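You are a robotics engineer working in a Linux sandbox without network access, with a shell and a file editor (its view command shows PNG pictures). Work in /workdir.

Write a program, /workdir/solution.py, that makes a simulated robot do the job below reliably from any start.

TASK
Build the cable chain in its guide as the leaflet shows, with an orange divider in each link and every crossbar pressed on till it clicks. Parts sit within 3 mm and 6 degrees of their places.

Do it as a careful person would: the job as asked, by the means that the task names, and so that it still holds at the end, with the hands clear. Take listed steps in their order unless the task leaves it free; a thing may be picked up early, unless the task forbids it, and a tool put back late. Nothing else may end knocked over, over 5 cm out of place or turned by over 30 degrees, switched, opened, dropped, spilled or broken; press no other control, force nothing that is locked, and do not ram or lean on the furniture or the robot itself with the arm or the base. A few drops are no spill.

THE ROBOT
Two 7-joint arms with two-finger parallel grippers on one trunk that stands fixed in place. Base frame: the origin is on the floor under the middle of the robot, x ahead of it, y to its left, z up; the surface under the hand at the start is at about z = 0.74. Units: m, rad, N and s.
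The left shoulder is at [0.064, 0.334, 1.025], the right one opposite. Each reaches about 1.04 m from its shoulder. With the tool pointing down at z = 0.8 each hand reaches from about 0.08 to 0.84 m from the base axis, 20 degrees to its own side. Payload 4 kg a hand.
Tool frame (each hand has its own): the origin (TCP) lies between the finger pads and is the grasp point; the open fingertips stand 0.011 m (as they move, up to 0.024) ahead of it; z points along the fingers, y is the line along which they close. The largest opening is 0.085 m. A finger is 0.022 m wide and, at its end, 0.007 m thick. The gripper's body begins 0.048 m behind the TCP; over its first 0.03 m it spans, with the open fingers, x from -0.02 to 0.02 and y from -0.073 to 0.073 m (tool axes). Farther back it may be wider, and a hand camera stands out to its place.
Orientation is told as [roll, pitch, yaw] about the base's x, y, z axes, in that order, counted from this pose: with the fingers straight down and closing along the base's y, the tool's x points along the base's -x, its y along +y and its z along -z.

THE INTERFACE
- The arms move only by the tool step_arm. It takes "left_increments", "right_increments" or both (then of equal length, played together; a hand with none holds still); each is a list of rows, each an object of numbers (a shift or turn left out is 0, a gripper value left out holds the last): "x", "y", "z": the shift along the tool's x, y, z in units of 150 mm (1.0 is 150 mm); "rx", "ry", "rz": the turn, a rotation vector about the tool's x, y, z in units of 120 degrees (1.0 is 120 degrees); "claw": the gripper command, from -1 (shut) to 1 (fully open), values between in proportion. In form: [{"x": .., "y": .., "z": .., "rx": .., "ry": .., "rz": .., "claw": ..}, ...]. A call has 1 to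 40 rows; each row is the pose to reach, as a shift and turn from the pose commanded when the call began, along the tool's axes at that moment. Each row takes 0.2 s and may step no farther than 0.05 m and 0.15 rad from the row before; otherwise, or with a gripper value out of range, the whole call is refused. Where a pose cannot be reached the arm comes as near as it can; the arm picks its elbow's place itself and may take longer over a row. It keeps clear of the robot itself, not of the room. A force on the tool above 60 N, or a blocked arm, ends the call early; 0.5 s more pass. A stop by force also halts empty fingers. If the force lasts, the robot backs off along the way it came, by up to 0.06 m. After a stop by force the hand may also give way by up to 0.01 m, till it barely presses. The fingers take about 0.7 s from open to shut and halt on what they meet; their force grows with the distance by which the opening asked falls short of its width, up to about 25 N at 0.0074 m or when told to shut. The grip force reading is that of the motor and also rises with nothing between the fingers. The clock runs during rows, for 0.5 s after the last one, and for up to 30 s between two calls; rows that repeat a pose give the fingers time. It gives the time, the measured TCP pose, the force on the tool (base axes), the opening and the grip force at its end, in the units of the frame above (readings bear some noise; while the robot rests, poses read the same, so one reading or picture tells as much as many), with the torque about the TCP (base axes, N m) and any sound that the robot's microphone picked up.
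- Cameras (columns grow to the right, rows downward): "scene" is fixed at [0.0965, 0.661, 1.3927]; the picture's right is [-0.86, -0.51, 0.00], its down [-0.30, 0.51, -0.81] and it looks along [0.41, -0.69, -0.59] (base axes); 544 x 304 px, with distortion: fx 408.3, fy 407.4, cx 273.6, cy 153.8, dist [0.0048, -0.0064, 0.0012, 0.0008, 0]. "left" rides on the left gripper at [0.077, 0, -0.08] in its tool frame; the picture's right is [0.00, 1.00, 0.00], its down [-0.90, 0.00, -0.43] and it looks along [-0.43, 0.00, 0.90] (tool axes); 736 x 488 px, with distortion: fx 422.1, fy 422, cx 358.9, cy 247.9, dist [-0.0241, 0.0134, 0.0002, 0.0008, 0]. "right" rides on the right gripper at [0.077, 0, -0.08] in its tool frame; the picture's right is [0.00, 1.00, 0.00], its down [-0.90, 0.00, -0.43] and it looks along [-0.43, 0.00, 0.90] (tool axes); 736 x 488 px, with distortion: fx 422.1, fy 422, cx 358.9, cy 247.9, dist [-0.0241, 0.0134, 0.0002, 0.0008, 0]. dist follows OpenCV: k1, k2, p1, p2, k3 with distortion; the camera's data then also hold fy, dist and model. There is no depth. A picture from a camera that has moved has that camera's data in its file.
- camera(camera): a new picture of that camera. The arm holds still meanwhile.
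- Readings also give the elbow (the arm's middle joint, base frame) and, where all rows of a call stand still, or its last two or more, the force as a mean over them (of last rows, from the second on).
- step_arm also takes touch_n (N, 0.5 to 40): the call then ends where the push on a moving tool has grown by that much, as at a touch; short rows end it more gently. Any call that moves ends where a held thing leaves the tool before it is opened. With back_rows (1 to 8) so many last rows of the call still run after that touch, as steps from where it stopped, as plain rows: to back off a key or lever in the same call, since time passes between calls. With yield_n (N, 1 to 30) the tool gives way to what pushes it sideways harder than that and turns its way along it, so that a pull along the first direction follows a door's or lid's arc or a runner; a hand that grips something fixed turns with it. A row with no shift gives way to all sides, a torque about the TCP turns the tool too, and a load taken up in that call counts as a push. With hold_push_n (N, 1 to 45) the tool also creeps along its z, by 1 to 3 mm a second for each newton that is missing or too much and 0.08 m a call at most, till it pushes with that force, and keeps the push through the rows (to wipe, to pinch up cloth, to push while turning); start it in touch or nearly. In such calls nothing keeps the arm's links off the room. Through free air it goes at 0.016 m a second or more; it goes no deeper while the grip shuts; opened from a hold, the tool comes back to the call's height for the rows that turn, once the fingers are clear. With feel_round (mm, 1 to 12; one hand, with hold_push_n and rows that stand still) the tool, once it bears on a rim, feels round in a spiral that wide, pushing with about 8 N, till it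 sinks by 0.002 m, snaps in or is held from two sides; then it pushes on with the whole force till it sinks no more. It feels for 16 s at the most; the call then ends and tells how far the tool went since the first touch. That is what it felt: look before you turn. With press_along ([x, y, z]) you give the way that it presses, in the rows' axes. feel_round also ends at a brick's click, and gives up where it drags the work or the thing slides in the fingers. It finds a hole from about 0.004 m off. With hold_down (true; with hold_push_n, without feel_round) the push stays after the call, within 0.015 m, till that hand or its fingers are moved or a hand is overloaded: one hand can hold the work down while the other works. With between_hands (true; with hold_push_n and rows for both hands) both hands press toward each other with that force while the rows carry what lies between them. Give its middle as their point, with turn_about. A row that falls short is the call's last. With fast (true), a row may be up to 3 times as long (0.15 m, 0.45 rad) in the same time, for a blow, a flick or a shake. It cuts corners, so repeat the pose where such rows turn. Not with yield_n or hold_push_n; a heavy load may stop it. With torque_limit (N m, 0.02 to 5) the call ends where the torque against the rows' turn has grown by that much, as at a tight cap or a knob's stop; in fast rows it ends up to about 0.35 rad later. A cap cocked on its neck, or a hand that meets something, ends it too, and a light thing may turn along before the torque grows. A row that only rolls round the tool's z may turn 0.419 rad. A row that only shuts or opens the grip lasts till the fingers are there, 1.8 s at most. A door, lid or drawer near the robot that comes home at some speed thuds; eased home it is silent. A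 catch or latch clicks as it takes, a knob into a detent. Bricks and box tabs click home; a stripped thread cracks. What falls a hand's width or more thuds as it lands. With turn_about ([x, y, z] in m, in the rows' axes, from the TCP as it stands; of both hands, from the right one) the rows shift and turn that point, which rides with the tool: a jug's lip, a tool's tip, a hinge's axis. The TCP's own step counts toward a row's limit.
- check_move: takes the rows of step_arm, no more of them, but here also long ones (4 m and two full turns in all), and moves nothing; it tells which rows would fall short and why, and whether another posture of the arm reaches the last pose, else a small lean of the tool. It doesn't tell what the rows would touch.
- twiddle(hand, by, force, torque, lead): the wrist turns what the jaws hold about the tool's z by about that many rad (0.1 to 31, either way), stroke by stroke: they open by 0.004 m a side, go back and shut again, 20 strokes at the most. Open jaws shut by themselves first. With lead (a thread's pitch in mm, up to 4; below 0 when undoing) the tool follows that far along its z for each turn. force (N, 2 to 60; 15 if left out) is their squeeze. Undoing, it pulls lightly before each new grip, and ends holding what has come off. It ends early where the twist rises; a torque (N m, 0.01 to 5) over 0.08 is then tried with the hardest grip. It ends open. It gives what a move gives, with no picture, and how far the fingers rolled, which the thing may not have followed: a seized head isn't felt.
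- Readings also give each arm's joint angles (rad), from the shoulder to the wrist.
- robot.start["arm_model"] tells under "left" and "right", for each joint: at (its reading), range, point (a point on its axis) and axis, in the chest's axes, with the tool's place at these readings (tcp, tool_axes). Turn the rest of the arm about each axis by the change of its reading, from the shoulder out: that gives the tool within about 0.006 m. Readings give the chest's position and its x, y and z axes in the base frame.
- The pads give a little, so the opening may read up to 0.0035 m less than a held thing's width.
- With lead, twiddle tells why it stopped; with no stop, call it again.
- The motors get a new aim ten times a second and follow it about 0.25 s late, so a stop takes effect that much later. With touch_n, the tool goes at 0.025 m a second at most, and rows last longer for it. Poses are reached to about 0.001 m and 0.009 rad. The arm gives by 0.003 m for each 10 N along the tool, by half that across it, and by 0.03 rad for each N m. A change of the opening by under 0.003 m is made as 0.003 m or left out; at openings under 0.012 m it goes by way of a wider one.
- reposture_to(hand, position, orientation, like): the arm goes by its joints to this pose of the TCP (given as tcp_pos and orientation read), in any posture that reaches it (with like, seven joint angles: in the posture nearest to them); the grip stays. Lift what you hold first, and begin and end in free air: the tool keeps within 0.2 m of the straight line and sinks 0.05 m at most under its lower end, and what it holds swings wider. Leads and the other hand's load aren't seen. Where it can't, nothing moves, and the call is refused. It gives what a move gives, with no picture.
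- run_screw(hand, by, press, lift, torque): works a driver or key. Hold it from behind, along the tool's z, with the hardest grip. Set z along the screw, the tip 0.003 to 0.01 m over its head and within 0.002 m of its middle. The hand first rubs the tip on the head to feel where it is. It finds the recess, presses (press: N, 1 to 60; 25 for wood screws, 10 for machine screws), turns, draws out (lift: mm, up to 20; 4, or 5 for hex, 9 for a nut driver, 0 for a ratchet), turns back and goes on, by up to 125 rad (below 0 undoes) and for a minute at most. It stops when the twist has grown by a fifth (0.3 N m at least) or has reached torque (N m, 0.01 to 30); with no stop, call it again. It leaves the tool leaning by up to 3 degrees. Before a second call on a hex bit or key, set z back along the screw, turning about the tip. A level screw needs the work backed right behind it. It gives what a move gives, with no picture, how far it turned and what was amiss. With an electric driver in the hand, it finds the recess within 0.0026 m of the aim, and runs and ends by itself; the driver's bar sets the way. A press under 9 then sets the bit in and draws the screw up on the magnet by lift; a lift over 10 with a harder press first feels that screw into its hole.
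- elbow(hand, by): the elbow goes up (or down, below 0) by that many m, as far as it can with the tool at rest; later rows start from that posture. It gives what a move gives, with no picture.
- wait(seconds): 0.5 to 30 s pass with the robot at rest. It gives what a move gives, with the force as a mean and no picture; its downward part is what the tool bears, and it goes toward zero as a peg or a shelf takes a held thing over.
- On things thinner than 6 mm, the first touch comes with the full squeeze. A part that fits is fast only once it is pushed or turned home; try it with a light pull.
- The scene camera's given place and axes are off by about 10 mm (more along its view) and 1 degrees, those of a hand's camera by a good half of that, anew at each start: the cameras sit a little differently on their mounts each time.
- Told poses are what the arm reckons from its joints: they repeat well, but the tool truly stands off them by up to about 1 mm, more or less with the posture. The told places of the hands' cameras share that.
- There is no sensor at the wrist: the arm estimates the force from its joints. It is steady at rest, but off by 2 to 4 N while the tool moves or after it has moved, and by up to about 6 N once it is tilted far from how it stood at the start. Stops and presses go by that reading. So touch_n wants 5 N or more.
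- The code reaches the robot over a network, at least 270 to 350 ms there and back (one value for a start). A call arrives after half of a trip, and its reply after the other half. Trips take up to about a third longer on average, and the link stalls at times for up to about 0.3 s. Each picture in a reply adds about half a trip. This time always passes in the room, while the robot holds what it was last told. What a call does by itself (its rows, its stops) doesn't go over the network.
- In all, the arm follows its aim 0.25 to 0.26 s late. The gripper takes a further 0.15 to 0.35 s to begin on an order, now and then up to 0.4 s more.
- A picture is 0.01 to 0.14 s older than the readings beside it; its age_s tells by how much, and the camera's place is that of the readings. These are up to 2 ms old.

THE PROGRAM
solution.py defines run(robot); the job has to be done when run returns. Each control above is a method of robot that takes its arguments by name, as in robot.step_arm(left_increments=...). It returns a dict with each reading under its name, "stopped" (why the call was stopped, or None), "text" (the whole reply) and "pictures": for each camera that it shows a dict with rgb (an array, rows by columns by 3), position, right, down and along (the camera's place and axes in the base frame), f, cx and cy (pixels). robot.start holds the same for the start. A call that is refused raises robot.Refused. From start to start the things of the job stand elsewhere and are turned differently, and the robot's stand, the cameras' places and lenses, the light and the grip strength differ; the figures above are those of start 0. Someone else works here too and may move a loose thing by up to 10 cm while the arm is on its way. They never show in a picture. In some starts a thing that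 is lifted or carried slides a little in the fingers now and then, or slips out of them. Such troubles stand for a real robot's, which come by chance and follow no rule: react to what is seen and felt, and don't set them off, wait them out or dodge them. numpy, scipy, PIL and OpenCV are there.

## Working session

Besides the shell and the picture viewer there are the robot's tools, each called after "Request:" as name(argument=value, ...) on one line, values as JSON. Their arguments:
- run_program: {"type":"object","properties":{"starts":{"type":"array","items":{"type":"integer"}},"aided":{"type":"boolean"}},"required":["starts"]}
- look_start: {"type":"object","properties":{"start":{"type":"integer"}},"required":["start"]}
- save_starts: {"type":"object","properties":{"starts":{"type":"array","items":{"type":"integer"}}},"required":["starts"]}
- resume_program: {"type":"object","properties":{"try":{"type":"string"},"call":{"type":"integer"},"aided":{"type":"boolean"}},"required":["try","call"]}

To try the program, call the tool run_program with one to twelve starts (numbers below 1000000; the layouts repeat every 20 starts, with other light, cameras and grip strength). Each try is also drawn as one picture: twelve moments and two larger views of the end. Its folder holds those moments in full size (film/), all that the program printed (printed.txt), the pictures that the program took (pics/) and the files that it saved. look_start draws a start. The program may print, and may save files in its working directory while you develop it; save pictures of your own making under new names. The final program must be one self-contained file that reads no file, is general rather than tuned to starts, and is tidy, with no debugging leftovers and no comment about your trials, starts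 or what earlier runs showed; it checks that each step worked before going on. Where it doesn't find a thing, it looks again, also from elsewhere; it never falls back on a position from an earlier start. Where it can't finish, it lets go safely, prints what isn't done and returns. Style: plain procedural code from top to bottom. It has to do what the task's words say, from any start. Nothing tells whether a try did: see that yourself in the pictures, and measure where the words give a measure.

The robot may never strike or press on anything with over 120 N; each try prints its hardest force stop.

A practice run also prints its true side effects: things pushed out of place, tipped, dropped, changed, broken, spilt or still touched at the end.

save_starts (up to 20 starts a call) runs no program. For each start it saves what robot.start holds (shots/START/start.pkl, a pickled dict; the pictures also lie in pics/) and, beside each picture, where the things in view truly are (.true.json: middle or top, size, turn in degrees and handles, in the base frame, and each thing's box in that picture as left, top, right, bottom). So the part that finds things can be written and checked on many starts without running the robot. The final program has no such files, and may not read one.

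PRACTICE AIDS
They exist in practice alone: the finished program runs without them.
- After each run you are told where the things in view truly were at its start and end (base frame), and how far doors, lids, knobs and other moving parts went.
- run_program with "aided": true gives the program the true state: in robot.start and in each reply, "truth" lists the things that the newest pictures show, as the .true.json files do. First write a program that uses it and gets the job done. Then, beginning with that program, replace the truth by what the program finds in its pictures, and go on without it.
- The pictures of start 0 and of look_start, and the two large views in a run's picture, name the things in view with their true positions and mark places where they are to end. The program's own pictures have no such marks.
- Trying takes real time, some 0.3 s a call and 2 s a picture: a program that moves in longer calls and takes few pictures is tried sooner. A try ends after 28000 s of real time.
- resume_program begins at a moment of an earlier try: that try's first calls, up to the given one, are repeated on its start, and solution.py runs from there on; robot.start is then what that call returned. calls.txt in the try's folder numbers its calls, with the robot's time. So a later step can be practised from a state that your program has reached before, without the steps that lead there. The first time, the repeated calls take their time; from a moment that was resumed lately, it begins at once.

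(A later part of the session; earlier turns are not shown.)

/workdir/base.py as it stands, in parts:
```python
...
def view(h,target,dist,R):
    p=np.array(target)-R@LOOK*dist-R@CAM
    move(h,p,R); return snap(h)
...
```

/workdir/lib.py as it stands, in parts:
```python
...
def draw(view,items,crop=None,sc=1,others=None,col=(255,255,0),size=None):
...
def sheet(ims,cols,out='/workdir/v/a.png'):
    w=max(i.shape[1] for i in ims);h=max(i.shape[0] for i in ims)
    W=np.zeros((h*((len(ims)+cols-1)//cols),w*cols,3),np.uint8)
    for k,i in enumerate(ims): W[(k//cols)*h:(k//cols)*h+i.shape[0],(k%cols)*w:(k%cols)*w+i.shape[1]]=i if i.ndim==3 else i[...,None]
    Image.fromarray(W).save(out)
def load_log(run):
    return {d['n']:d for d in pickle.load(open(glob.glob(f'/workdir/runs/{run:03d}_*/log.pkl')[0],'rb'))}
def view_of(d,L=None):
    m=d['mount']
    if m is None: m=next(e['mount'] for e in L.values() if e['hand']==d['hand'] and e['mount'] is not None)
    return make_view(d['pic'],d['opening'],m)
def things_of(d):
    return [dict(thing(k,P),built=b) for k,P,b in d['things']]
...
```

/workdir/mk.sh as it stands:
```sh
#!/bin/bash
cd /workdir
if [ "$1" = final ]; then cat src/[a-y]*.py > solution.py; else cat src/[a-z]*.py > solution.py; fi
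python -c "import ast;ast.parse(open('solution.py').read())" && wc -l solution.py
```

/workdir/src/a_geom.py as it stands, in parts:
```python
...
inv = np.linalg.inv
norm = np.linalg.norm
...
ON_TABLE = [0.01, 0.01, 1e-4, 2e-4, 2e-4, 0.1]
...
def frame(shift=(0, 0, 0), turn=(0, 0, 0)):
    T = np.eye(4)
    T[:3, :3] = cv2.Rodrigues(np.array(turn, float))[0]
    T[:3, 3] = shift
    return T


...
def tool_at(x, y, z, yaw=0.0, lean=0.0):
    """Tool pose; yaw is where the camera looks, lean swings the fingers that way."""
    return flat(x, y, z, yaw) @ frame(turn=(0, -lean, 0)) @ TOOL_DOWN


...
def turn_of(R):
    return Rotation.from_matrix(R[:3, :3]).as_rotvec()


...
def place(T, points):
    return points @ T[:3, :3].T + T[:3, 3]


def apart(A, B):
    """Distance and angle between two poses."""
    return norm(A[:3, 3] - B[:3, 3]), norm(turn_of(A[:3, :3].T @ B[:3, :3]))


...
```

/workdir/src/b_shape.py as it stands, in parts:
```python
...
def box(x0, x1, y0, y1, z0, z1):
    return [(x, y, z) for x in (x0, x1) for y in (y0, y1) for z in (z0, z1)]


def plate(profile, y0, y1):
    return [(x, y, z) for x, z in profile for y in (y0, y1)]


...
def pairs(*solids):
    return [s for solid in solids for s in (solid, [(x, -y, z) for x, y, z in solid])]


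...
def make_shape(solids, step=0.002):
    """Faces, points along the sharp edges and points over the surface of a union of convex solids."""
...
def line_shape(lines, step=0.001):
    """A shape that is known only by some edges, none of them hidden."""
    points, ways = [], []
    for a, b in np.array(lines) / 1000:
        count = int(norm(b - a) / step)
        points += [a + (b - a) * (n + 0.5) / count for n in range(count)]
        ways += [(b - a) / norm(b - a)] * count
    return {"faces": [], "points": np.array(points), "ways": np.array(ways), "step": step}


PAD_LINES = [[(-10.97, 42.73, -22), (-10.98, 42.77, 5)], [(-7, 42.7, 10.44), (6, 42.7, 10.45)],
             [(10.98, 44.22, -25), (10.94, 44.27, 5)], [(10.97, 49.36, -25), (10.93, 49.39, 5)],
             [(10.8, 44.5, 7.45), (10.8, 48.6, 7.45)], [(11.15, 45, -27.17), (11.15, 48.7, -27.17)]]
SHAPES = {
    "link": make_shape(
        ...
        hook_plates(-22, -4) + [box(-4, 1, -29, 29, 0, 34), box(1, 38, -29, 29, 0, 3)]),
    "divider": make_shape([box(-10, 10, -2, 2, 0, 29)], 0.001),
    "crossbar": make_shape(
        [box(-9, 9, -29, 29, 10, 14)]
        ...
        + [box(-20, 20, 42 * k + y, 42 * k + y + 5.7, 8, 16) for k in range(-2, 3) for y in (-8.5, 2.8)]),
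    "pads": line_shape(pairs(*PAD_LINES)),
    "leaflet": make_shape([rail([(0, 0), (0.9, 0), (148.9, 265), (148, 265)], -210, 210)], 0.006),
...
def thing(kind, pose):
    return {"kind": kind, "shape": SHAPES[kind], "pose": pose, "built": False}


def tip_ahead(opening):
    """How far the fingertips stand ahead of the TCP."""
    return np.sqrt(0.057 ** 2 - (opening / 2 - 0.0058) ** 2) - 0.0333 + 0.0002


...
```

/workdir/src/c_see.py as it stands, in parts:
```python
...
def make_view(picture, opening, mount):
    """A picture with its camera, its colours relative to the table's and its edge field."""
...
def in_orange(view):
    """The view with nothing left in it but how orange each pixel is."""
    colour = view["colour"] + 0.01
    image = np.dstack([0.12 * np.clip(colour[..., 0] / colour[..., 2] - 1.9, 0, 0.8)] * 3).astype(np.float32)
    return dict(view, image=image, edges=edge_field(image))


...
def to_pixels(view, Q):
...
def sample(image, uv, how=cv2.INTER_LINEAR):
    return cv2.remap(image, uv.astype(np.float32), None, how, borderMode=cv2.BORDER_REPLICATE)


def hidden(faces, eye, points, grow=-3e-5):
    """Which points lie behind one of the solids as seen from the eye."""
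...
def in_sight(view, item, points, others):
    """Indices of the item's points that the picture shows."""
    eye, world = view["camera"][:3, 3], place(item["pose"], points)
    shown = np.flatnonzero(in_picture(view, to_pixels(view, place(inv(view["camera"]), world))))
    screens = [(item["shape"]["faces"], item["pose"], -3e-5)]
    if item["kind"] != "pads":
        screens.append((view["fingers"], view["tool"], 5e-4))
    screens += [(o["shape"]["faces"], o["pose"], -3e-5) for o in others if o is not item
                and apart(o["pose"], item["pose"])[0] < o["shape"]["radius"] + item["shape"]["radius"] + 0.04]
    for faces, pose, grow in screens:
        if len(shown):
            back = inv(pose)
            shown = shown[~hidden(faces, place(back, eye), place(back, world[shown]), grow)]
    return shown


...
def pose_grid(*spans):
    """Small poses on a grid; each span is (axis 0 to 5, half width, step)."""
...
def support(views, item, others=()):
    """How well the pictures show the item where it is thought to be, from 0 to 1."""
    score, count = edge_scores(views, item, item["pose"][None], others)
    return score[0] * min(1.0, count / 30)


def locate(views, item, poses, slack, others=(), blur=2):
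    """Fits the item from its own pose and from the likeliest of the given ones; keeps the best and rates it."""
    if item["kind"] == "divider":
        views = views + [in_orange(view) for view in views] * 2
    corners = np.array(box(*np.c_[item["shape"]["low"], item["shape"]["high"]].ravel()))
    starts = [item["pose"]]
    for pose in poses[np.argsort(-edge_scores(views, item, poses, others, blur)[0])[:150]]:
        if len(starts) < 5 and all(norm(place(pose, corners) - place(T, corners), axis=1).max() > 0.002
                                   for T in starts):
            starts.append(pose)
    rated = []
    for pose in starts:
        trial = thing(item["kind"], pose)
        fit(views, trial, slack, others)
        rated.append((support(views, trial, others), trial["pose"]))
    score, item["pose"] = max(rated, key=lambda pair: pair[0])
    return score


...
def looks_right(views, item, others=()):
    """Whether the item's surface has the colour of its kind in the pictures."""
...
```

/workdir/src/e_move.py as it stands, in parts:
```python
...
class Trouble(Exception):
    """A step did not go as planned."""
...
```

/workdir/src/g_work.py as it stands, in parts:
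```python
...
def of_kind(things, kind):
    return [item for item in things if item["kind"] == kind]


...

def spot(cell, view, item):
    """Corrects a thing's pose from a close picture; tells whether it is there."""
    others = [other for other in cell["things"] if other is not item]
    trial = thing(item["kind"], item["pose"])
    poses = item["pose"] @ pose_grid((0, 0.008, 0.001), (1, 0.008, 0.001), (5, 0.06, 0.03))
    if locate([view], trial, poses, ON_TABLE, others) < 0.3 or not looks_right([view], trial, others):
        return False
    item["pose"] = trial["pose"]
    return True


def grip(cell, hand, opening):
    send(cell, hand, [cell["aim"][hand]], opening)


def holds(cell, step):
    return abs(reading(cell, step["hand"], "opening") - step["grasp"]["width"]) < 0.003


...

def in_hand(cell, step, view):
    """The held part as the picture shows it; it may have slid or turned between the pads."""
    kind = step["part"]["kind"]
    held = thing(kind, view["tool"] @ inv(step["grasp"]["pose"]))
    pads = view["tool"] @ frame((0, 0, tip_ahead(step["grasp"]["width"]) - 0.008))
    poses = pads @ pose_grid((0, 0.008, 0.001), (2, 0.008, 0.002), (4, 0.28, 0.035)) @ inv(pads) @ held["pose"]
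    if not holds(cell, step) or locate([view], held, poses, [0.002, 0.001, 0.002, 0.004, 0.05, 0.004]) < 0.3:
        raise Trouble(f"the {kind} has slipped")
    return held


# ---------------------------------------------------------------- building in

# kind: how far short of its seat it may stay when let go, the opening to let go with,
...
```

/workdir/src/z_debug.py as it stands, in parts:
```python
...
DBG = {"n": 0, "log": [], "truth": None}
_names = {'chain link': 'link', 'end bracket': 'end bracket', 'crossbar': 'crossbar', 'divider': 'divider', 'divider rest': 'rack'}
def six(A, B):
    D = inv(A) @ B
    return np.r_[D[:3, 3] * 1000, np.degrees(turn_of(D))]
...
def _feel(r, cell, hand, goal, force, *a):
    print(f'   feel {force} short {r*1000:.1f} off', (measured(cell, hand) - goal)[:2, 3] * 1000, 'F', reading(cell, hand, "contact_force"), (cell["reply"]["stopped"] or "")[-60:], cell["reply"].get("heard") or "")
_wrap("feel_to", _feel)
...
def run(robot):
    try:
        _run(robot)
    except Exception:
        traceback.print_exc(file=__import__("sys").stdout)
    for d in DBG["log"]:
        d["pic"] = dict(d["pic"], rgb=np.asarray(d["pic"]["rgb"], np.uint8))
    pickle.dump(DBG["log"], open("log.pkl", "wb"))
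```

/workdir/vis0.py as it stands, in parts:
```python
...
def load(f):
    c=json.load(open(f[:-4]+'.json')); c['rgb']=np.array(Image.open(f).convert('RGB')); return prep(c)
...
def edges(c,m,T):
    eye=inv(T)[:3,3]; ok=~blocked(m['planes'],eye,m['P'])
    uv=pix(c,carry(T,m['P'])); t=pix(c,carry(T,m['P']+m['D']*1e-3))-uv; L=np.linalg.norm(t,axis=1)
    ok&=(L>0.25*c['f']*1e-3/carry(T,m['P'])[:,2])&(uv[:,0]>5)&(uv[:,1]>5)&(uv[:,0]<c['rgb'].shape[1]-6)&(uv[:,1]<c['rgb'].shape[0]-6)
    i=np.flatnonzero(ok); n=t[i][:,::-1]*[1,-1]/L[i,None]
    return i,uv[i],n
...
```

View /workdir/v/a.png

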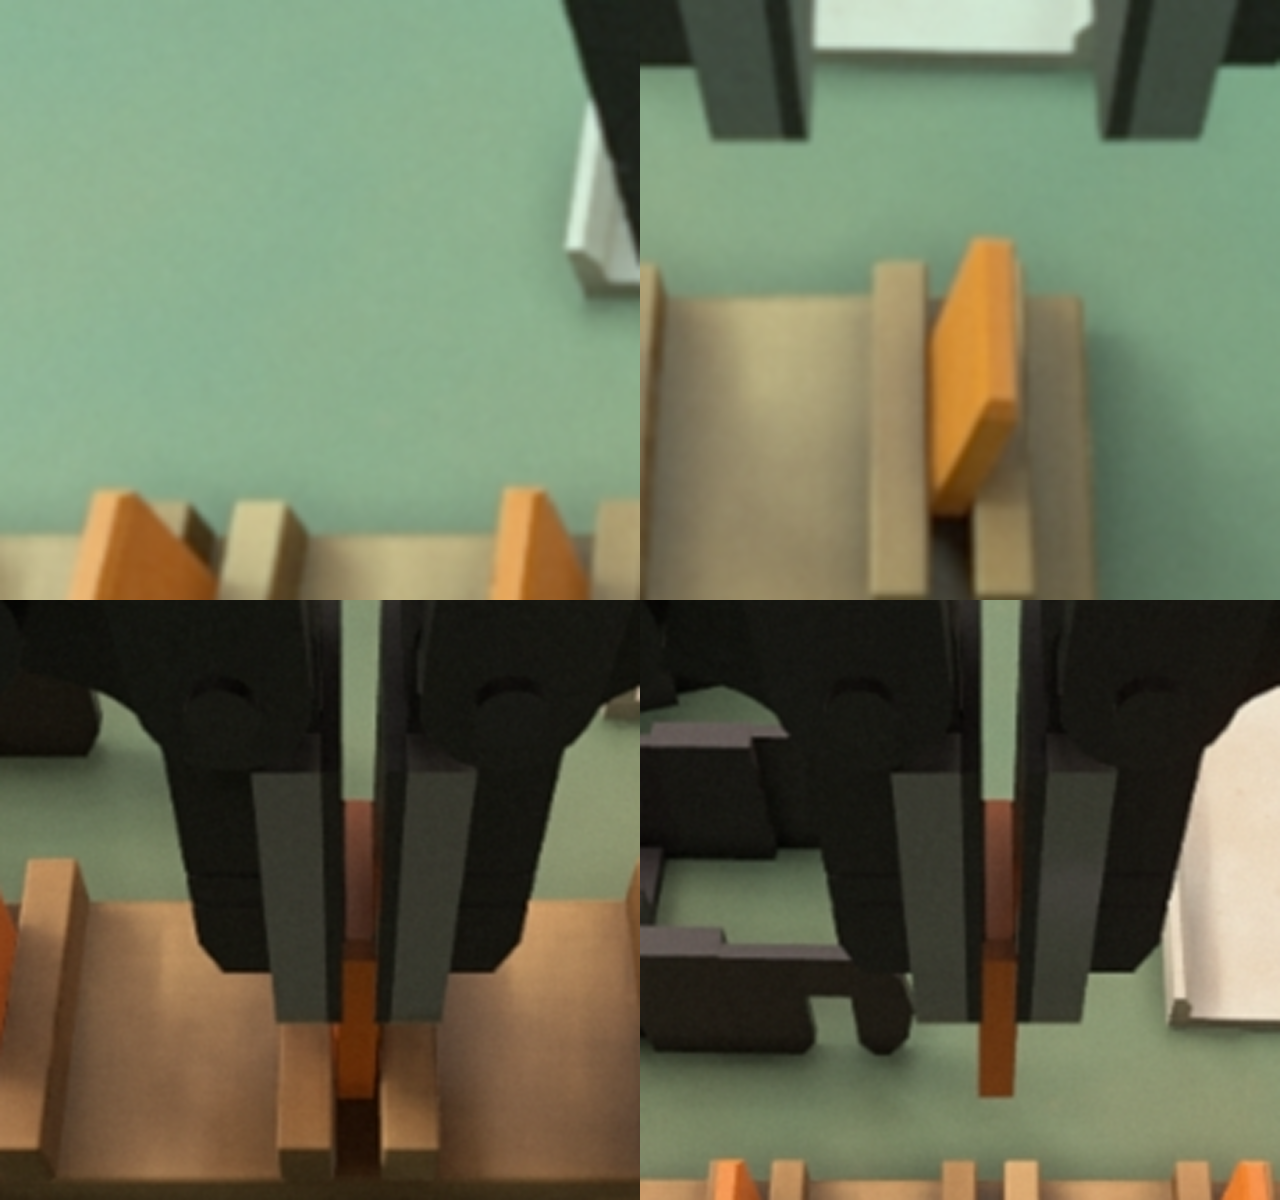

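```bash
cd /workdir && python - <<'EOF'
from lib import *
L=load_log(11); m=L[76]['mount']
for name in ('038_right','040_right','048_right','036_right'):
    j=json.load(open(f'runs/007_start0/pics/{name}.json')); j['rgb']=np.array(Image.open(f'runs/007_start0/pics/{name}.png').convert('RGB'))
    v=make_view(j,0.004,m); eye=m[:3,3]
    xs=np.arange(-0.035,0.04,0.0001); P=np.c_[xs,0*xs,0*xs+0.024]
    uv=to_pixels(v,place(inv(m),P)); pr=sum(sample(v['image'],(uv+[k,0])[None])[0] for k in(-2,0,2))/3
    g=norm(pr[4:]-pr[:-4],axis=1); pk=[i for i in range(1,len(g)-1) if g[i]>g[i-1] and g[i]>=g[i+1] and g[i]>0.025]
    print(name,v['tool'][:3,3],[(round(xs[i+2]*1000,1),round(float(g[i]),2)) for i in pk])
    zb=0.7887-0.748
    def on(x,z): return round(1000*(eye[0]+(x-eye[0])*(0.024-eye[2])/(z-eye[2])),1)
print('model a,b,c',on(0.01,zb),on(0.01,zb-0.029),on(-0.01,zb-0.029),'b1,b2,c2',on(0.01,zb-0.0275),on(0.0085,zb-0.029),on(-0.0085,zb-0.029), eye)
EOF
```

```text
038_right [ 0.434 -0.279  0.869] [(np.float64(-22.1), 0.18), (np.float64(-2.3), 0.07), (np.float64(0.6), 0.06), (np.float64(17.3), 0.3), (np.float64(24.6), 0.03), (np.float64(26.7), 0.05), (np.float64(27.6), 0.03), (np.float64(28.1), 0.03)]
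040_right [0.504 0.085 0.867] [(np.float64(-22.1), 0.21), (np.float64(-2.3), 0.08), (np.float64(0.6), 0.07), (np.float64(17.3), 0.2), (np.float64(27.0), 0.22), (np.float64(27.9), 0.11), (np.float64(28.8), 0.09), (np.float64(30.4), 0.06), (np.float64(32.4), 0.03)]
048_right [0.503 0.084 0.8  ] [(np.float64(-22.1), 0.11), (np.float64(-2.4), 0.07), (np.float64(0.6), 0.07), (np.float64(17.5), 0.33), (np.float64(21.3), 0.11), (np.float64(26.1), 0.03), (np.float64(27.6), 0.3), (np.float64(29.1), 0.04), (np.float64(30.3), 0.03), (np.float64(30.8), 0.03), (np.float64(31.1), 0.03), (np.float64(32.2), 0.03), (np.float64(33.3), 0.03)]
036_right [ 0.435 -0.281  0.789] [(np.float64(-21.8), 0.12), (np.float64(-2.3), 0.09), (np.float64(0.6), 0.07), (np.float64(15.7), 0.04), (np.float64(17.5), 0.19), (np.float64(18.3), 0.05), (np.float64(24.4), 0.03), (np.float64(25.2), 0.04), (np.float64(26.1), 0.06), (np.float64(29.6), 0.14), (np.float64(30.8), 0.07)]
model a,b,c 19.0 1.2 -21.5 b1,b2,c2 2.4 -0.5 -19.8 [ 0.074  0.002 -0.078]
```

```bash
cd /workdir && python - <<'EOF'
p='/workdir/src/b_shape.py'; s=open(p).read()
s=s.replace('''    "divider": make_shape([box(-10, 10, -2, 2, 0, 29)], 0.001),
''','''    "divider": make_shape([plate(DIVIDER, -2, 2)], 0.001),
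    "divider ends": dict(make_shape([plate(DIVIDER, -2, 2)], 0.001), **line_shape(
        3 * [[(x, -2, z), (x, 2, z)] for x, z in DIVIDER] + pairs([(10, 2, 0), (10, 2, 8)], [(-10, 2, 0), (-10, 2, 8)]))),
''')
s=s.replace('''SHAPES = {''','''DIVIDER = [(-10, 0), (10, 0), (10, 27.5), (8.5, 29), (-8.5, 29), (-10, 27.5)]
SHAPES = {''')
s=s.replace('''    """A shape that is known only by some edges, none of them hidden."""''','''    """A shape that is known only by some edges."""''')
s=s.replace('''return {"faces": [], "points": np.array(points), "ways": np.array(ways), "step": step}''','''return {"points": np.array(points), "ways": np.array(ways), "step": step}''')
s=s.replace('''"pads": line_shape(pairs(*PAD_LINES)),''','''"pads": dict(line_shape(pairs(*PAD_LINES)), faces=[]),''')
open(p,'w').write(s)
p='/workdir/src/c_see.py'; s=open(p).read()
s=s.replace('''    if item["kind"] == "divider":
        views = views + [in_orange(view) for view in views] * 2
''','')
open(p,'w').write(s)
p='/workdir/src/g_work.py'; s=open(p).read()
old=s[s.index("def spot("):s.index("def grip(")]
s=s.replace(old,'''def spot(cell, view, part):
    """Corrects a part's pose from a close picture, a divider's by its rack's; tells whether it is there."""
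    item = of_kind(cell["things"], "rack")[0] if part["kind"] == "divider" else part
    others = [other for other in cell["things"] if other is not item]
    trial = thing(item["kind"], item["pose"])
    poses = item["pose"] @ pose_grid((0, 0.008, 0.001), (1, 0.008, 0.001), (5, 0.06, 0.03))
    if locate([view], trial, poses, ON_TABLE, others) < 0.3:
        return False
    correction = trial["pose"] @ inv(item["pose"])
    racked = [other for other in of_kind(others, "divider") if item["kind"] == "rack" and not other["built"]]
    for moved in [item] + racked:
        moved["pose"] = correction @ moved["pose"]
    return looks_right([view], part, cell["things"])


''')
old=s[s.index("def in_hand("):s.index("# ---------------------------------------------------------------- building in")]
s=s.replace(old,'''def in_hand(cell, step, view):
    """The held part as the picture shows it; it may have slid or turned between the pads."""
    kind = step["part"]["kind"]
    held = thing("divider ends" if kind == "divider" else kind, view["tool"] @ inv(step["grasp"]["pose"]))
    views = [view] + [in_orange(view)] * (kind == "divider")
    pads = view["tool"] @ frame((0, 0, tip_ahead(step["grasp"]["width"]) - 0.008))
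    poses = pads @ pose_grid((0, 0.008, 0.001), (2, 0.008, 0.001), (4, 0.28, 0.035)) @ inv(pads) @ held["pose"]
    if not holds(cell, step) or locate(views, held, poses, [0.002, 0.001, 0.002, 0.004, 0.05, 0.004]) < 0.2:
        raise Trouble(f"the {kind} has slipped")
    return held


''')
open(p,'w').write(s)
EOF
cat > t5.py <<'EOF'
from lib import *
L=load_log(11);ims=[]
for n in (49,62,75,171):
    d=L[n]; cell={'things':things_of(d)}; P=d['notes'][0][2]; it=min(of_kind(cell['things'],'divider'),key=lambda t:apart(t['pose'],P)[0]); v=view_of(d)
    print(n,spot(cell,v,it),it['pose'][:3,3],[(t['centre'],t['tilt']) for t in d['truth'] if t['name']=='divider' and abs(t['centre'][0]-it['pose'][0,3])<0.02])
def test(v,k,G):
    w=0.004 if k=='divider' else 0.058; t0=time.time()
    try: h=in_hand({'reply':{'x_opening':w}},{'hand':'x','part':{'kind':k},'grasp':{'pose':G,'width':w}},v)
    except Trouble: print('slipped'); return
    D=G@inv(v['tool'])@h['pose']
    print(k,D[:3,3]*1000,np.degrees(turn_of(D)),support([v],h),time.time()-t0); ims.append(draw(v,[h],30,size=400))
for n in (76,48,29,44):
    d=L[n]; test(view_of(d),d['notes'][0][1],d['notes'][0][3])
for name in ('038_right','040_right','048_right'):
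    j=json.load(open(f'runs/007_start0/pics/{name}.json')); j['rgb']=np.array(Image.open(f'runs/007_start0/pics/{name}.png').convert('RGB'))
    test(make_view(j,0.004,L[76]['mount']),'divider',tool_at(0,0,0.0407))
sheet(ims[:6],3)
EOF
python t5.py
```

```text
49 True [ 0.518 -0.277  0.748] [([0.519, -0.278, 0.763], 0)]
62 True [ 0.518 -0.277  0.748] [([0.52, -0.276, 0.763], 11)]
75 True [ 0.517 -0.277  0.748] [([0.517, -0.276, 0.763], 0)]
171 True [ 0.473 -0.279  0.748] [([0.475, -0.282, 0.763], 11)]
divider [ 6.098 -0.     8.189] [-0.001  0.564  0.001] 0.3759598649660306 0.10584735870361328
end bracket [-1.385 -0.079 -3.276] [-0.11   4.404  0.073] 0.659195179714445 0.273820161819458
link [-0.143 -0.012 -0.079] [ 0.132 -0.461 -0.154] 0.5881285420160245 0.5250787734985352
link [-0.536  0.047  0.348] [ 0.181  0.086 -0.119] 0.6079455926674552 0.46924281120300293
divider [ 6.133 -0.116 -7.633] [0.002 1.74  0.004] 0.5677008573720023 0.10744524002075195
divider [ 6.302 -0.14  -7.722] [-0.     1.59   0.002] 0.5801436088962232 0.10535407066345215
divider [ 2.147 -0.116 -0.992] [-0.001  0.237  0.002] 0.5983004448275411 0.10547947883605957
```

View /workdir/v/a.png

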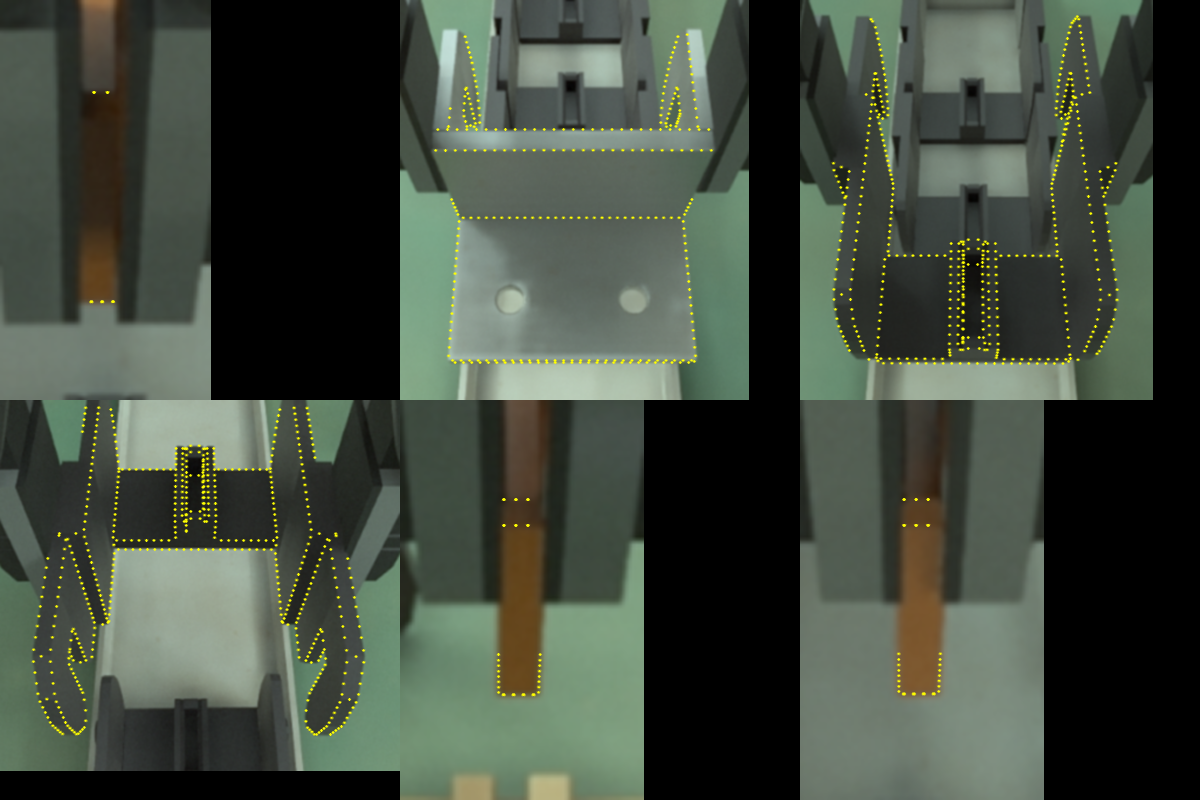

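```bash
cd /workdir && python - <<'EOF'
p='/workdir/src/b_shape.py'; s=open(p).read()
s=s.replace('''    "divider ends": dict(make_shape([plate(DIVIDER, -2, 2)], 0.001), **line_shape(
        3 * [[(x, -2, z), (x, 2, z)] for x, z in DIVIDER] + pairs([(10, 2, 0), (10, 2, 8)], [(-10, 2, 0), (-10, 2, 8)]))),
''','''    "divider ends": dict(make_shape([plate(DIVIDER, -2, 2)], 0.001), **line_shape(
        4 * [[(x, -1.01, z), (x, 1.01, z)] for x, z in DIVIDER]
        + pairs([(10, 2, 0), (10, 2, 6)], [(-10, 2, 0), (-10, 2, 6)]))),
''')
open(p,'w').write(s)
p='/workdir/src/c_see.py'; s=open(p).read()
s=s.replace('''if item["kind"] != "pads":''','''if item["kind"] not in ("pads", "divider ends"):''')
s=s.replace('''        rated.append((support(views, trial, others), trial["pose"]))
''','''        moved = norm(place(trial["pose"], corners) - place(item["pose"], corners), axis=1).mean()
        rated.append((support(views, trial, others) - 3 * moved, trial["pose"]))
''')
open(p,'w').write(s)
EOF
python t5.py | tail -7; ./mk.sh
```

```text
divider [ 8.691 -0.24   4.99 ] [ 0.    -3.323  0.003] 0.7461546736039438 0.11749577522277832
end bracket [-1.385 -0.079 -3.276] [-0.11   4.404  0.073] 0.659195179714445 0.2602214813232422
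link [-0.143 -0.012 -0.079] [ 0.132 -0.461 -0.154] 0.5881285420160245 0.4992411136627197
link [-0.536  0.047  0.348] [ 0.181  0.086 -0.119] 0.6079455926674552 0.4805793762207031
divider [ 2.283 -0.015 -0.244] [ 0.001 -0.919  0.001] 0.7913314298536679 0.11287331581115723
divider [ 2.568 -0.041 -0.476] [ 0.002 -0.92  -0.   ] 0.7836734529281314 0.11065554618835449
divider [ 0.929 -0.067  1.045] [ 0.001 -0.223  0.002] 0.7465722975022957 0.1120762825012207
1256 solution.py
```

```bash
cd /workdir && python - <<'EOF'
p='/workdir/src/c_see.py'; s=open(p).read()
s=s.replace('''rated.append((support(views, trial, others) - 3 * moved, trial["pose"]))''','''rated.append((support(views, trial, others) - 3 * moved - 0.03 * bool(rated), trial["pose"]))''')
open(p,'w').write(s)
p='/workdir/src/g_work.py'; s=open(p).read()
s=s.replace('''    if not holds(cell, step) or locate(views, held, poses, [0.002, 0.001, 0.002, 0.004, 0.05, 0.004]) < 0.2:''','''    slack = [0.002, 0.001, 0.0005, 0.004, 0.015, 0.004]
    if not holds(cell, step) or locate(views, held, poses, slack) < 0.2:''')
open(p,'w').write(s)
p='/workdir/src/z_debug.py'; s=open(p).read()
s=s.replace('(cell["reply"]["stopped"] or "")[-60:]','"stop" if cell["reply"]["stopped"] else ""')
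s=s.replace('''    except Exception:
        traceback.print_exc(file=__import__("sys").stdout)
''','''    except Exception:
        traceback.print_exc(file=__import__("sys").stdout)
    import builtins
    open("full.txt", "w").write("".join(DBG["lines"]))
    builtins.print("".join(l for l in DBG["lines"] if not l.startswith((" ", "==", "stock")))[-700:])
''')
s=s.replace('''def six(A, B):''','''DBG["lines"] = []
def print(*a):
    DBG["lines"].append(" ".join(map(str, a)) + "\\n")
def six(A, B):''')
s=s.replace('traceback.print_exc(file=__import__("sys").stdout)','print(traceback.format_exc()[-400:])')
open(p,'w').write(s)
EOF
./mk.sh
```

```text
1263 solution.py
```

Request:
run_program(starts=[0,6,8,12], aided=true)

```text
start 0: the program ran to its end; ended at 1352 s after 552 calls; force stops 0; side effects: none; picture: runs/013_start0/film.png
truly, at the start (base frame, m): chain link middle [0.363, 0.195, 0.757], turned 132.0 degrees; divider middle [0.351, -0.282, 0.763], turned -88.0 degrees; chain link middle [0.363, 0.075, 0.757], turned 166.0 degrees; divider middle [0.393, -0.281, 0.763], turned -88.0 degrees; chain link middle [0.375, -0.011, 0.757], turned 175.0 degrees; divider middle [0.435, -0.28, 0.763], turned -88.0 degrees; chain link middle [0.336, -0.105, 0.757], turned 18.0 degrees; divider middle [0.477, -0.279, 0.763], turned -88.0 degrees; chain link middle [0.374, -0.2, 0.757], turned -179.0 degrees; divider middle [0.519, -0.278, 0.763], turned -88.0 degrees; end bracket middle [0.591, 0.291, 0.757], turned 142.0 degrees; crossbar middle [0.273, -0.245, 0.747], turned 1.0 degrees; crossbar middle [0.468, -0.383, 0.747], turned -87.0 degrees; crossbar middle [0.619, -0.299, 0.747], turned 36.0 degrees; crossbar middle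 [0.352, -0.397, 0.747], turned -161.0 degrees; crossbar middle [0.586, -0.372, 0.747], turned -111.0 degrees
truly, at the end (base frame, m): chain link middle [0.503, 0.112, 0.761], turned -90.0 degrees; divider middle [0.504, -0.083, 0.763], turned -90.0 degrees; chain link middle [0.504, 0.057, 0.761], turned -90.0 degrees; divider middle [0.504, -0.027, 0.763], turned -90.0 degrees; chain link middle [0.504, 0.001, 0.761], turned -90.0 degrees; divider middle [0.504, -0.139, 0.763], turned -90.0 degrees; chain link middle [0.504, -0.055, 0.761], turned -90.0 degrees; divider middle [0.504, 0.029, 0.763], turned -90.0 degrees; chain link middle [0.504, -0.111, 0.761], turned -90.0 degrees; divider middle [0.503, 0.084, 0.763], turned -90.0 degrees; end bracket middle [0.504, -0.162, 0.761], turned -90.0 degrees; crossbar middle [0.503, 0.084, 0.776], turned -90.0 degrees; crossbar middle [0.504, -0.027, 0.776], turned -90.0 degrees; crossbar middle [0.504, 0.029, 0.776], turned 90.0 degrees; crossbar middle [0.353, -0.2, 0.747], turned 135.0 degrees; crossbar middle [0.504, -0.083, 0.776], turned -90.0 degrees
the right arm was stopped: stopped in row 6 (right hand): the held thing left the tool; the commanded pose is now the measured one
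crossbar 4: the right arm was stopped: stopped in row 18 (right hand): the held thing left the tool; the commanded pose is now the measured one
not all found: crossbar
not all found: crossbar
not all found: crossbar
Traceback (most recent call last):
  File "solution.py", line 1255, in run
    _run(robot)
    ~~~~^^^^^^^
  File "solution.py", line 1200, in run
    build_in(cell, kind, number)
    ~~~~~~~~^^^^^^^^^^^^^^^^^^^^
  File "solution.py", line 1168, in build_in
    raise Trouble(f"no {kind} can be reached")
<run_path>.Trouble: no crossbar can be reached

start 6: the program ran to its end; ended at 783 s after 321 calls; force stops 0; side effects: none; picture: runs/013_start6/film.png
truly, at the start (base frame, m): chain link middle [0.415, 0.139, 0.757], turned -36.0 degrees; divider middle [0.463, -0.346, 0.763], turned -82.0 degrees; chain link middle [0.443, 0.27, 0.757], turned 107.0 degrees; divider middle [0.505, -0.34, 0.763], turned -82.0 degrees; chain link middle [0.419, -0.027, 0.757], turned 124.0 degrees; divider middle [0.547, -0.334, 0.763], turned -82.0 degrees; chain link middle [0.463, -0.162, 0.757], turned 91.0 degrees; divider middle [0.588, -0.329, 0.763], turned -82.0 degrees; chain link middle [0.363, -0.257, 0.757], turned -162.0 degrees; divider middle [0.63, -0.323, 0.763], turned -82.0 degrees; end bracket middle [0.62, 0.245, 0.757], turned 35.0 degrees; crossbar middle [0.348, -0.342, 0.747], turned -55.0 degrees; crossbar middle [0.495, -0.417, 0.747], turned -122.0 degrees; crossbar middle [0.654, -0.415, 0.747], turned 142.0 degrees; crossbar middle [0.557, -0.484, 0.747], turned -112.0 degrees; crossbar middle [0.633, -0.158, 0.747], turned 92.0 degrees
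truly, at the end (base frame, m): chain link middle [0.553, 0.006, 0.761], turned -90.0 degrees; divider middle [0.554, -0.191, 0.763], turned -90.0 degrees; chain link middle [0.553, 0.062, 0.761], turned -90.0 degrees; divider middle [0.554, -0.135, 0.763], turned -90.0 degrees; chain link middle [0.554, -0.051, 0.761], turned -90.0 degrees; divider middle [0.553, -0.079, 0.763], turned -90.0 degrees; chain link middle [0.554, -0.107, 0.761], turned -90.0 degrees; divider middle [0.553, -0.023, 0.763], turned -90.0 degrees; chain link middle [0.554, -0.163, 0.761], turned -90.0 degrees; divider middle [0.553, 0.034, 0.763], turned -90.0 degrees; end bracket middle [0.554, -0.213, 0.761], turned -90.0 degrees; crossbar middle [0.553, -0.022, 0.776], turned -90.0 degrees; crossbar middle [0.554, -0.135, 0.776], turned -90.0 degrees; crossbar middle [0.554, -0.079, 0.776], turned 90.0 degrees; crossbar middle [0.554, -0.191, 0.776], turned -90.0 degrees; crossbar middle [0.553, 0.034, 0.776], turned 90.0 degrees
truly, parts that move: brown mailer right inner wall turns from 90 (shut) to 0 (open) degrees: 0 at the start, 0 to 0 on the way, 0 at the end; brown mailer right wall top turns from 90 (shut) to 0 (open) degrees: 0 at the start, 0 to 0 on the way, 0 at the end
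crossbar 1: the right arm fell short

start 8: the program ran to its end; ended at 645 s after 255 calls; force stops 0; side effects: chain bar is still touched; picture: runs/013_start8/film.png
truly, at the start (base frame, m): chain link middle [0.507, 0.196, 0.757], turned 56.0 degrees; divider middle [0.493, -0.322, 0.763], turned -90.0 degrees; chain link middle [0.536, 0.04, 0.757], turned 3.0 degrees; divider middle [0.535, -0.322, 0.763], turned -90.0 degrees; chain link middle [0.5, -0.052, 0.757], turned -174.0 degrees; divider middle [0.577, -0.322, 0.763], turned -90.0 degrees; chain link middle [0.509, -0.154, 0.757], turned -175.0 degrees; divider middle [0.619, -0.323, 0.763], turned -90.0 degrees; chain link middle [0.557, -0.256, 0.757], turned 179.0 degrees; divider middle [0.661, -0.323, 0.763], turned -90.0 degrees; end bracket middle [0.621, 0.212, 0.757], turned -122.0 degrees; crossbar middle [0.672, -0.386, 0.747], turned -126.0 degrees; crossbar middle [0.824, -0.361, 0.747], turned 130.0 degrees; crossbar middle [0.429, -0.336, 0.747], turned -21.0 degrees; crossbar middle [0.571, -0.401, 0.747], turned -178.0 degrees; crossbar middle [0.762, -0.316, 0.747], turned -162.0 degrees
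truly, at the end (base frame, m): chain link middle [0.653, 0.062, 0.761], turned -90.0 degrees; divider middle [0.653, 0.034, 0.763], turned -90.0 degrees; chain link middle [0.654, 0.006, 0.761], turned -90.0 degrees; divider middle [0.654, -0.022, 0.763], turned -90.0 degrees; chain link middle [0.654, -0.05, 0.761], turned -90.0 degrees; divider middle [0.654, -0.078, 0.763], turned -90.0 degrees; chain link middle [0.653, -0.106, 0.761], turned -90.0 degrees; divider middle [0.653, -0.134, 0.763], turned -90.0 degrees; chain link middle [0.653, -0.162, 0.761], turned -90.0 degrees; divider middle [0.653, -0.19, 0.763], turned -90.0 degrees; end bracket middle [0.652, -0.213, 0.761], turned -90.0 degrees; crossbar middle [0.672, -0.386, 0.747], turned -126.0 degrees; crossbar middle [0.824, -0.361, 0.747], turned 130.0 degrees; crossbar middle [0.429, -0.336, 0.747], turned -21.0 degrees; crossbar middle [0.571, -0.401, 0.747], turned -178.0 degrees; crossbar middle [0.653, 0.034, 0.802], turned -90.0 degrees
link 4: the right arm was stopped: stopped in row 7 (right hand): the held thing left the tool; the commanded pose is now the measured one
["robot"].step_arm(**{f"{hand}_increments": rows}, **options)
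                    ~~~~~~~~~~~~~~~~~~~~~~^^^^^^^^^^^^^^^^^^^^^^^^^^^^^^^^^^^^^^^^^^^
           ~~~~~~~~~~~~^^
Refused: row 2 steps farther than a row can; nothing moved

start 12: the program ran to its end; ended at 961 s after 389 calls; force stops 0; side effects: none; picture: runs/013_start12/film.png
truly, at the start (base frame, m): chain link middle [0.442, 0.212, 0.757], turned -23.0 degrees; divider middle [0.454, -0.28, 0.763], turned -90.0 degrees; chain link middle [0.415, 0.068, 0.757], turned 8.0 degrees; divider middle [0.496, -0.28, 0.763], turned -90.0 degrees; chain link middle [0.486, -0.025, 0.757], turned -171.0 degrees; divider middle [0.538, -0.28, 0.763], turned -90.0 degrees; chain link middle [0.458, -0.11, 0.757], turned 5.0 degrees; divider middle [0.58, -0.28, 0.763], turned -90.0 degrees; chain link middle [0.422, -0.207, 0.757], turned -173.0 degrees; divider middle [0.622, -0.28, 0.763], turned -90.0 degrees; end bracket middle [0.57, 0.278, 0.757], turned -116.0 degrees; crossbar middle [0.59, -0.354, 0.747], turned 150.0 degrees; crossbar middle [0.423, -0.383, 0.747], turned -161.0 degrees; crossbar middle [0.791, -0.349, 0.747], turned -89.0 degrees; crossbar middle [0.698, -0.25, 0.747], turned 157.0 degrees; crossbar middle [0.5, -0.405, 0.747], turned 151.0 degrees
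truly, at the end (base frame, m): chain link middle [0.603, 0.112, 0.761], turned -90.0 degrees; divider middle [0.604, -0.028, 0.763], turned -90.0 degrees; chain link middle [0.604, 0.056, 0.761], turned -90.0 degrees; divider middle [0.604, 0.028, 0.763], turned -90.0 degrees; chain link middle [0.604, 0.0, 0.761], turned -90.0 degrees; divider middle [0.604, 0.084, 0.763], turned -90.0 degrees; chain link middle [0.604, -0.056, 0.761], turned -90.0 degrees; divider middle [0.603, -0.141, 0.763], turned -90.0 degrees; chain link middle [0.603, -0.112, 0.761], turned -90.0 degrees; divider middle [0.604, -0.084, 0.763], turned -90.0 degrees; end bracket middle [0.603, -0.162, 0.761], turned -90.0 degrees; crossbar middle [0.604, 0.028, 0.776], turned 90.0 degrees; crossbar middle [0.604, -0.028, 0.776], turned -90.0 degrees; crossbar middle [0.603, -0.14, 0.776], turned -90.0 degrees; crossbar middle [0.603, 0.084, 0.776], turned -90.0 degrees; crossbar middle [0.603, -0.084, 0.776], turned -90.0 degrees
crossbar 1: the right arm fell short
crossbar 2: the right arm fell short
crossbar 3: the right arm fell short
```

```bash
cd /workdir; cut -c1-150 runs/013_start0/full.txt | grep -v "feel 8 short -\?0\.\|^stock" | head -130
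```

```text
== t84 link at [0.36 0.19] left lean -0 building True
  #12 spot False [-0.  0. -0.] -0.0
link 1: the link is no longer where it was
== t181 link at [0.43 0.26] left lean -0 building True
  #24 spot True [-0.53 -0.53  0.11] 0.59
  #25 held [ 0.31 -0.03  0.21 -0.05 -0.08  0.05] 0.6 0.058
   seat [ 1.48 -0.01  0.85 -0.   -0.   -0.  ]
   feel 8 short 34.7 off [-0.02  0.08] F [0.0, 0.0, -0.4] stop 
   feel 8 short 34.7 off [-0.22 -0.12] F [0.1, 0.2, 0.3] stop 
   feel 8 short 35.2 off [-0.12 -0.22] F [-1.6, 0.3, 1.2] stop 
   feel 8 short 1.2 off [-0.02  0.28] F [-2.2, 1.4, 4.1]  
== t242 link at [0.36 0.08] left lean -0 building True
  #26 spot True [-0.2   0.4   0.32] 0.61
  #27 held [ 0.93  0.03 -0.2   0.06 -0.43  0.23] 0.59 0.058
   seat [ 0.71  0.56  0.35 -0.   -0.   -0.  ]
   feel 8 short 1.6 off [-0.01  0.19] F [1.2, 0.6, 0.0] stop 
== t281 link at [ 0.37 -0.01] left lean -0 building True
  #28 spot True [ 0.09 -0.16 -0.33] 0.61
  #29 held [ 0.48 -0.02 -0.26  0.12 -0.04 -0.26] 0.59 0.058
   seat [ 0.22  0.88  0.24 -0.   -0.   -0.  ]
   feel 8 short 34.8 off [ 0.32 -0.27] F [1.7, 0.4, 0.3] stop 
   feel 8 short 1.7 off [-0.08  0.13] F [-1.0, 0.2, 2.9]  
== t321 link at [ 0.34 -0.1 ] right lean -0 building True
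  #30 spot True [ 1.09 -0.05  0.24] 0.6
  #31 held [-0.95 -0.01 -0.23 -0.01  2.21 -0.07] 0.61 0.058
   seat [-0.52  1.82  1.12 -0.   -0.   -0.  ]
   feel 8 short 35.9 off [ 0.45 -0.15] F [-0.2, -0.7, 3.7] stop 
   feel 8 short 35.7 off [1.05 0.05] F [-0.3, 0.3, 1.7] stop 
   feel 8 short 35.7 off [0.35 0.15] F [0.7, 0.0, 2.2] stop 
   feel 8 short 1.9 off [-0.45  0.05] F [0.3, 0.2, 2.8] stop 
== t371 link at [ 0.37 -0.2 ] right lean 0 building True
  #32 spot True [-0.14 -0.01  0.03] 0.67
link 5: the right arm was stopped: stopped in row 4 (right hand): the held thing left the tool; the commanded pose is now the measured one
== t456 link at [ 0.42 -0.18] right lean -0 building True
  #44 spot True [-0.38 -0.26 -0.14] 0.63
  #45 held [ 0.29  0.04  0.3   0.15  0.11 -0.17] 0.6 0.058
   seat [-1.1   1.37  1.05 -0.   -0.   -0.  ]
   feel 8 short 35.9 off [0.66 0.32] F [1.0, -0.7, 2.9] stop 
   feel 8 short 1.9 off [-0.04 -0.08] F [-0.2, 0.3, 5.9]  
== t506 end bracket at [0.59 0.29] left lean 0 building True
  #46 spot True [-0.02 -0.31  0.21] 0.68
  #47 held [ 0.01 -0.03 -0.65  0.08  0.39  0.06] 0.64 0.058
   seat [-1.13 -0.13  0.05 -0.   -0.   -0.  ]
   feel 8 short 1.4 off [-0.   -0.09] F [0.1, 1.5, 1.7]  
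== t547 divider at [ 0.52 -0.28] right lean -0 building True
  #48 spot True [-0.02  0.02  0.02] 0.66
  #49 held [ 2.48 -0.09 -0.91 -0.01 -0.8   0.01] 0.58 0.0039
   seat [-0.44  0.95  1.06 -0.   -0.   -0.  ]
== t578 divider at [ 0.48 -0.28] right lean -0 building True
  #50 spot True [ 0.02  0.02 -0.01] 0.68
  #51 held [ 2.03 -0.11 -2.17  0.   -0.04  0.  ] 0.65 0.0039
   seat [-0.44  1.05  0.87 -0.   -0.   -0.  ]
== t609 divider at [ 0.43 -0.28] right lean 0 building True
  #52 spot True [ 0.16 -0.15  0.01] 0.71
divider 3: the right arm was stopped: stopped in row 6 (right hand): the held thing left the tool; the commanded pose is now the measured one
== t690 divider at [ 0.39 -0.28] right lean -0 building True
  #64 spot True [ 0.22 -0.6   0.06] 0.72
  #65 held [ 2.1  -0.1  -2.1   0.    0.31  0.  ] 0.66 0.0039
   seat [ 0.17  1.23  1.   -0.   -0.   -0.  ]
== t730 divider at [ 0.35 -0.28] right lean 0 building True
  #66 spot True [-0.14  0.23 -0.01] 0.72
  #67 held [-0.39 -0.01 -0.49  0.   -0.34 -0.  ] 0.69 0.0039
   seat [ 0.82  1.21  1.28 -0.   -0.   -0.  ]
   feel 8 short 1.5 off [0.36 0.29] F [-0.7, -0.5, 5.7]  
== t764 divider at [ 0.44 -0.29] right lean 0 building True
  #68 spot True [-0.27  0.03 -0.03] 0.61
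  #69 held [-1.11  0.    0.09 -0.   -0.38  0.  ] 0.73 0.0039
   seat [ 0.44  1.06  1.13 -0.   -0.   -0.  ]
   feel 8 short 1.8 off [0.1  0.17] F [-0.8, -1.3, 6.3]  
== t797 crossbar at [ 0.27 -0.24] right lean 7 building True
  #70 spot True [ 0.69  0.04 -0.22] 0.81
  #71 held [-0.4   0.03  0.58 -0.01 -0.21  0.  ] 0.69 0.058
   seat [ 0.6   0.46  1.15 -0.   -0.   -0.  ]
   feel 8 short 3.2 off [0.34 0.73] F [0.3, -0.6, 6.8]  
   feel 22 short 14.1 off [ 0.92 -0.08] F [-0.7, -1.9, 2.3] stop snap
== t852 crossbar at [ 0.62 -0.3 ] right lean -7 building True
  #72 spot True [0.35 0.06 0.17] 0.8
  #73 held [-0.98 -0.07  0.17 -0.09  2.11  0.08] 0.58 0.058
   seat [-0.24  1.03  0.86 -0.   -0.   -0.  ]
   feel 8 short 3.3 off [0.17 0.27] F [-2.0, -2.0, 8.5]  
   feel 22 short 14.5 off [ 0.01 -0.07] F [-0.2, -2.2, 3.9] stop snap
== t893 crossbar at [ 0.59 -0.37] right lean -0 building True
  #74 spot True [0.16 0.1  0.21] 0.79
crossbar 3: the right arm was stopped: stopped in row 6 (right hand): the held thing left the tool; the commanded pose is now the measured one
== t978 crossbar at [ 0.47 -0.38] right lean -0 building True
  #86 spot True [ 0.18 -0.29 -0.  ] 0.78
  #87 held [ 0.02 -0.06  0.54 -0.08  0.34 -0.09] 0.69 0.058
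   seat [-0.26  1.33  1.11 -0.   -0.   -0.  ]
   feel 8 short 2.8 off [-0.04  0.58] F [-0.5, -1.9, 9.2]  
   feel 22 short 13.7 off [-0.49  0.14] F [-0.8, -0.4, 4.2] stop snap
== t1030 crossbar at [ 0.35 -0.4 ] right lean 14 building True
  #88 spot True [-0.11  0.19  0.06] 0.93
crossbar 4: the right arm was stopped: stopped in row 18 (right hand): the held thing left the tool; the commanded pose is now the measured one
not all found: crossbar
not all found: crossbar
not all found: crossbar
== t1257 crossbar at [ 0.56 -0.26] right lean -0 building False
  #122 spot True [-0.25 -0.09  0.09] 0.91
  #123 held [ 0.18 -0.74 -0.29 -0.03 -0.24 -0.03] 0.79 0.0179
   feel 8 short 1.3 off [-0.17  0.25] F [-0.3, -0.7, 4.0] stop 
== t1308 crossbar at [ 0.41 -0.04] right lean 0 building True
  #124 spot True [ 0.42  0.44 -0.04] 0.79
  #125 held [-0.25 -0.06  0.37 -0.01  0.34 -0.01] 0.67 0.058
   seat [-0.75  1.4   1.05 -0.   -0.   -0.  ]
   feel 8 short 2.7 off [0.32 0.22] F [-0.6, -1.5, 7.1]  
   feel 22 short 13.8 off [0.06 0.34] F [0.0, -2.1, 4.1] stop snap
Traceback (most recent call last):
  File "solution.py", line 1255, in run
    _run(robot)
    ~~~~^^^^^^^
  File "solution.py", line 1200, in run
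    build_in(cell, kind, number)
    ~~~~~~~~^^^^^^^^^^^^^^^^^^^^
  File "solution.py", line 1168, in build_in
    raise Trouble(f"no {kind} can be reached")
<run_path>.Trouble: no crossbar can be reached
```

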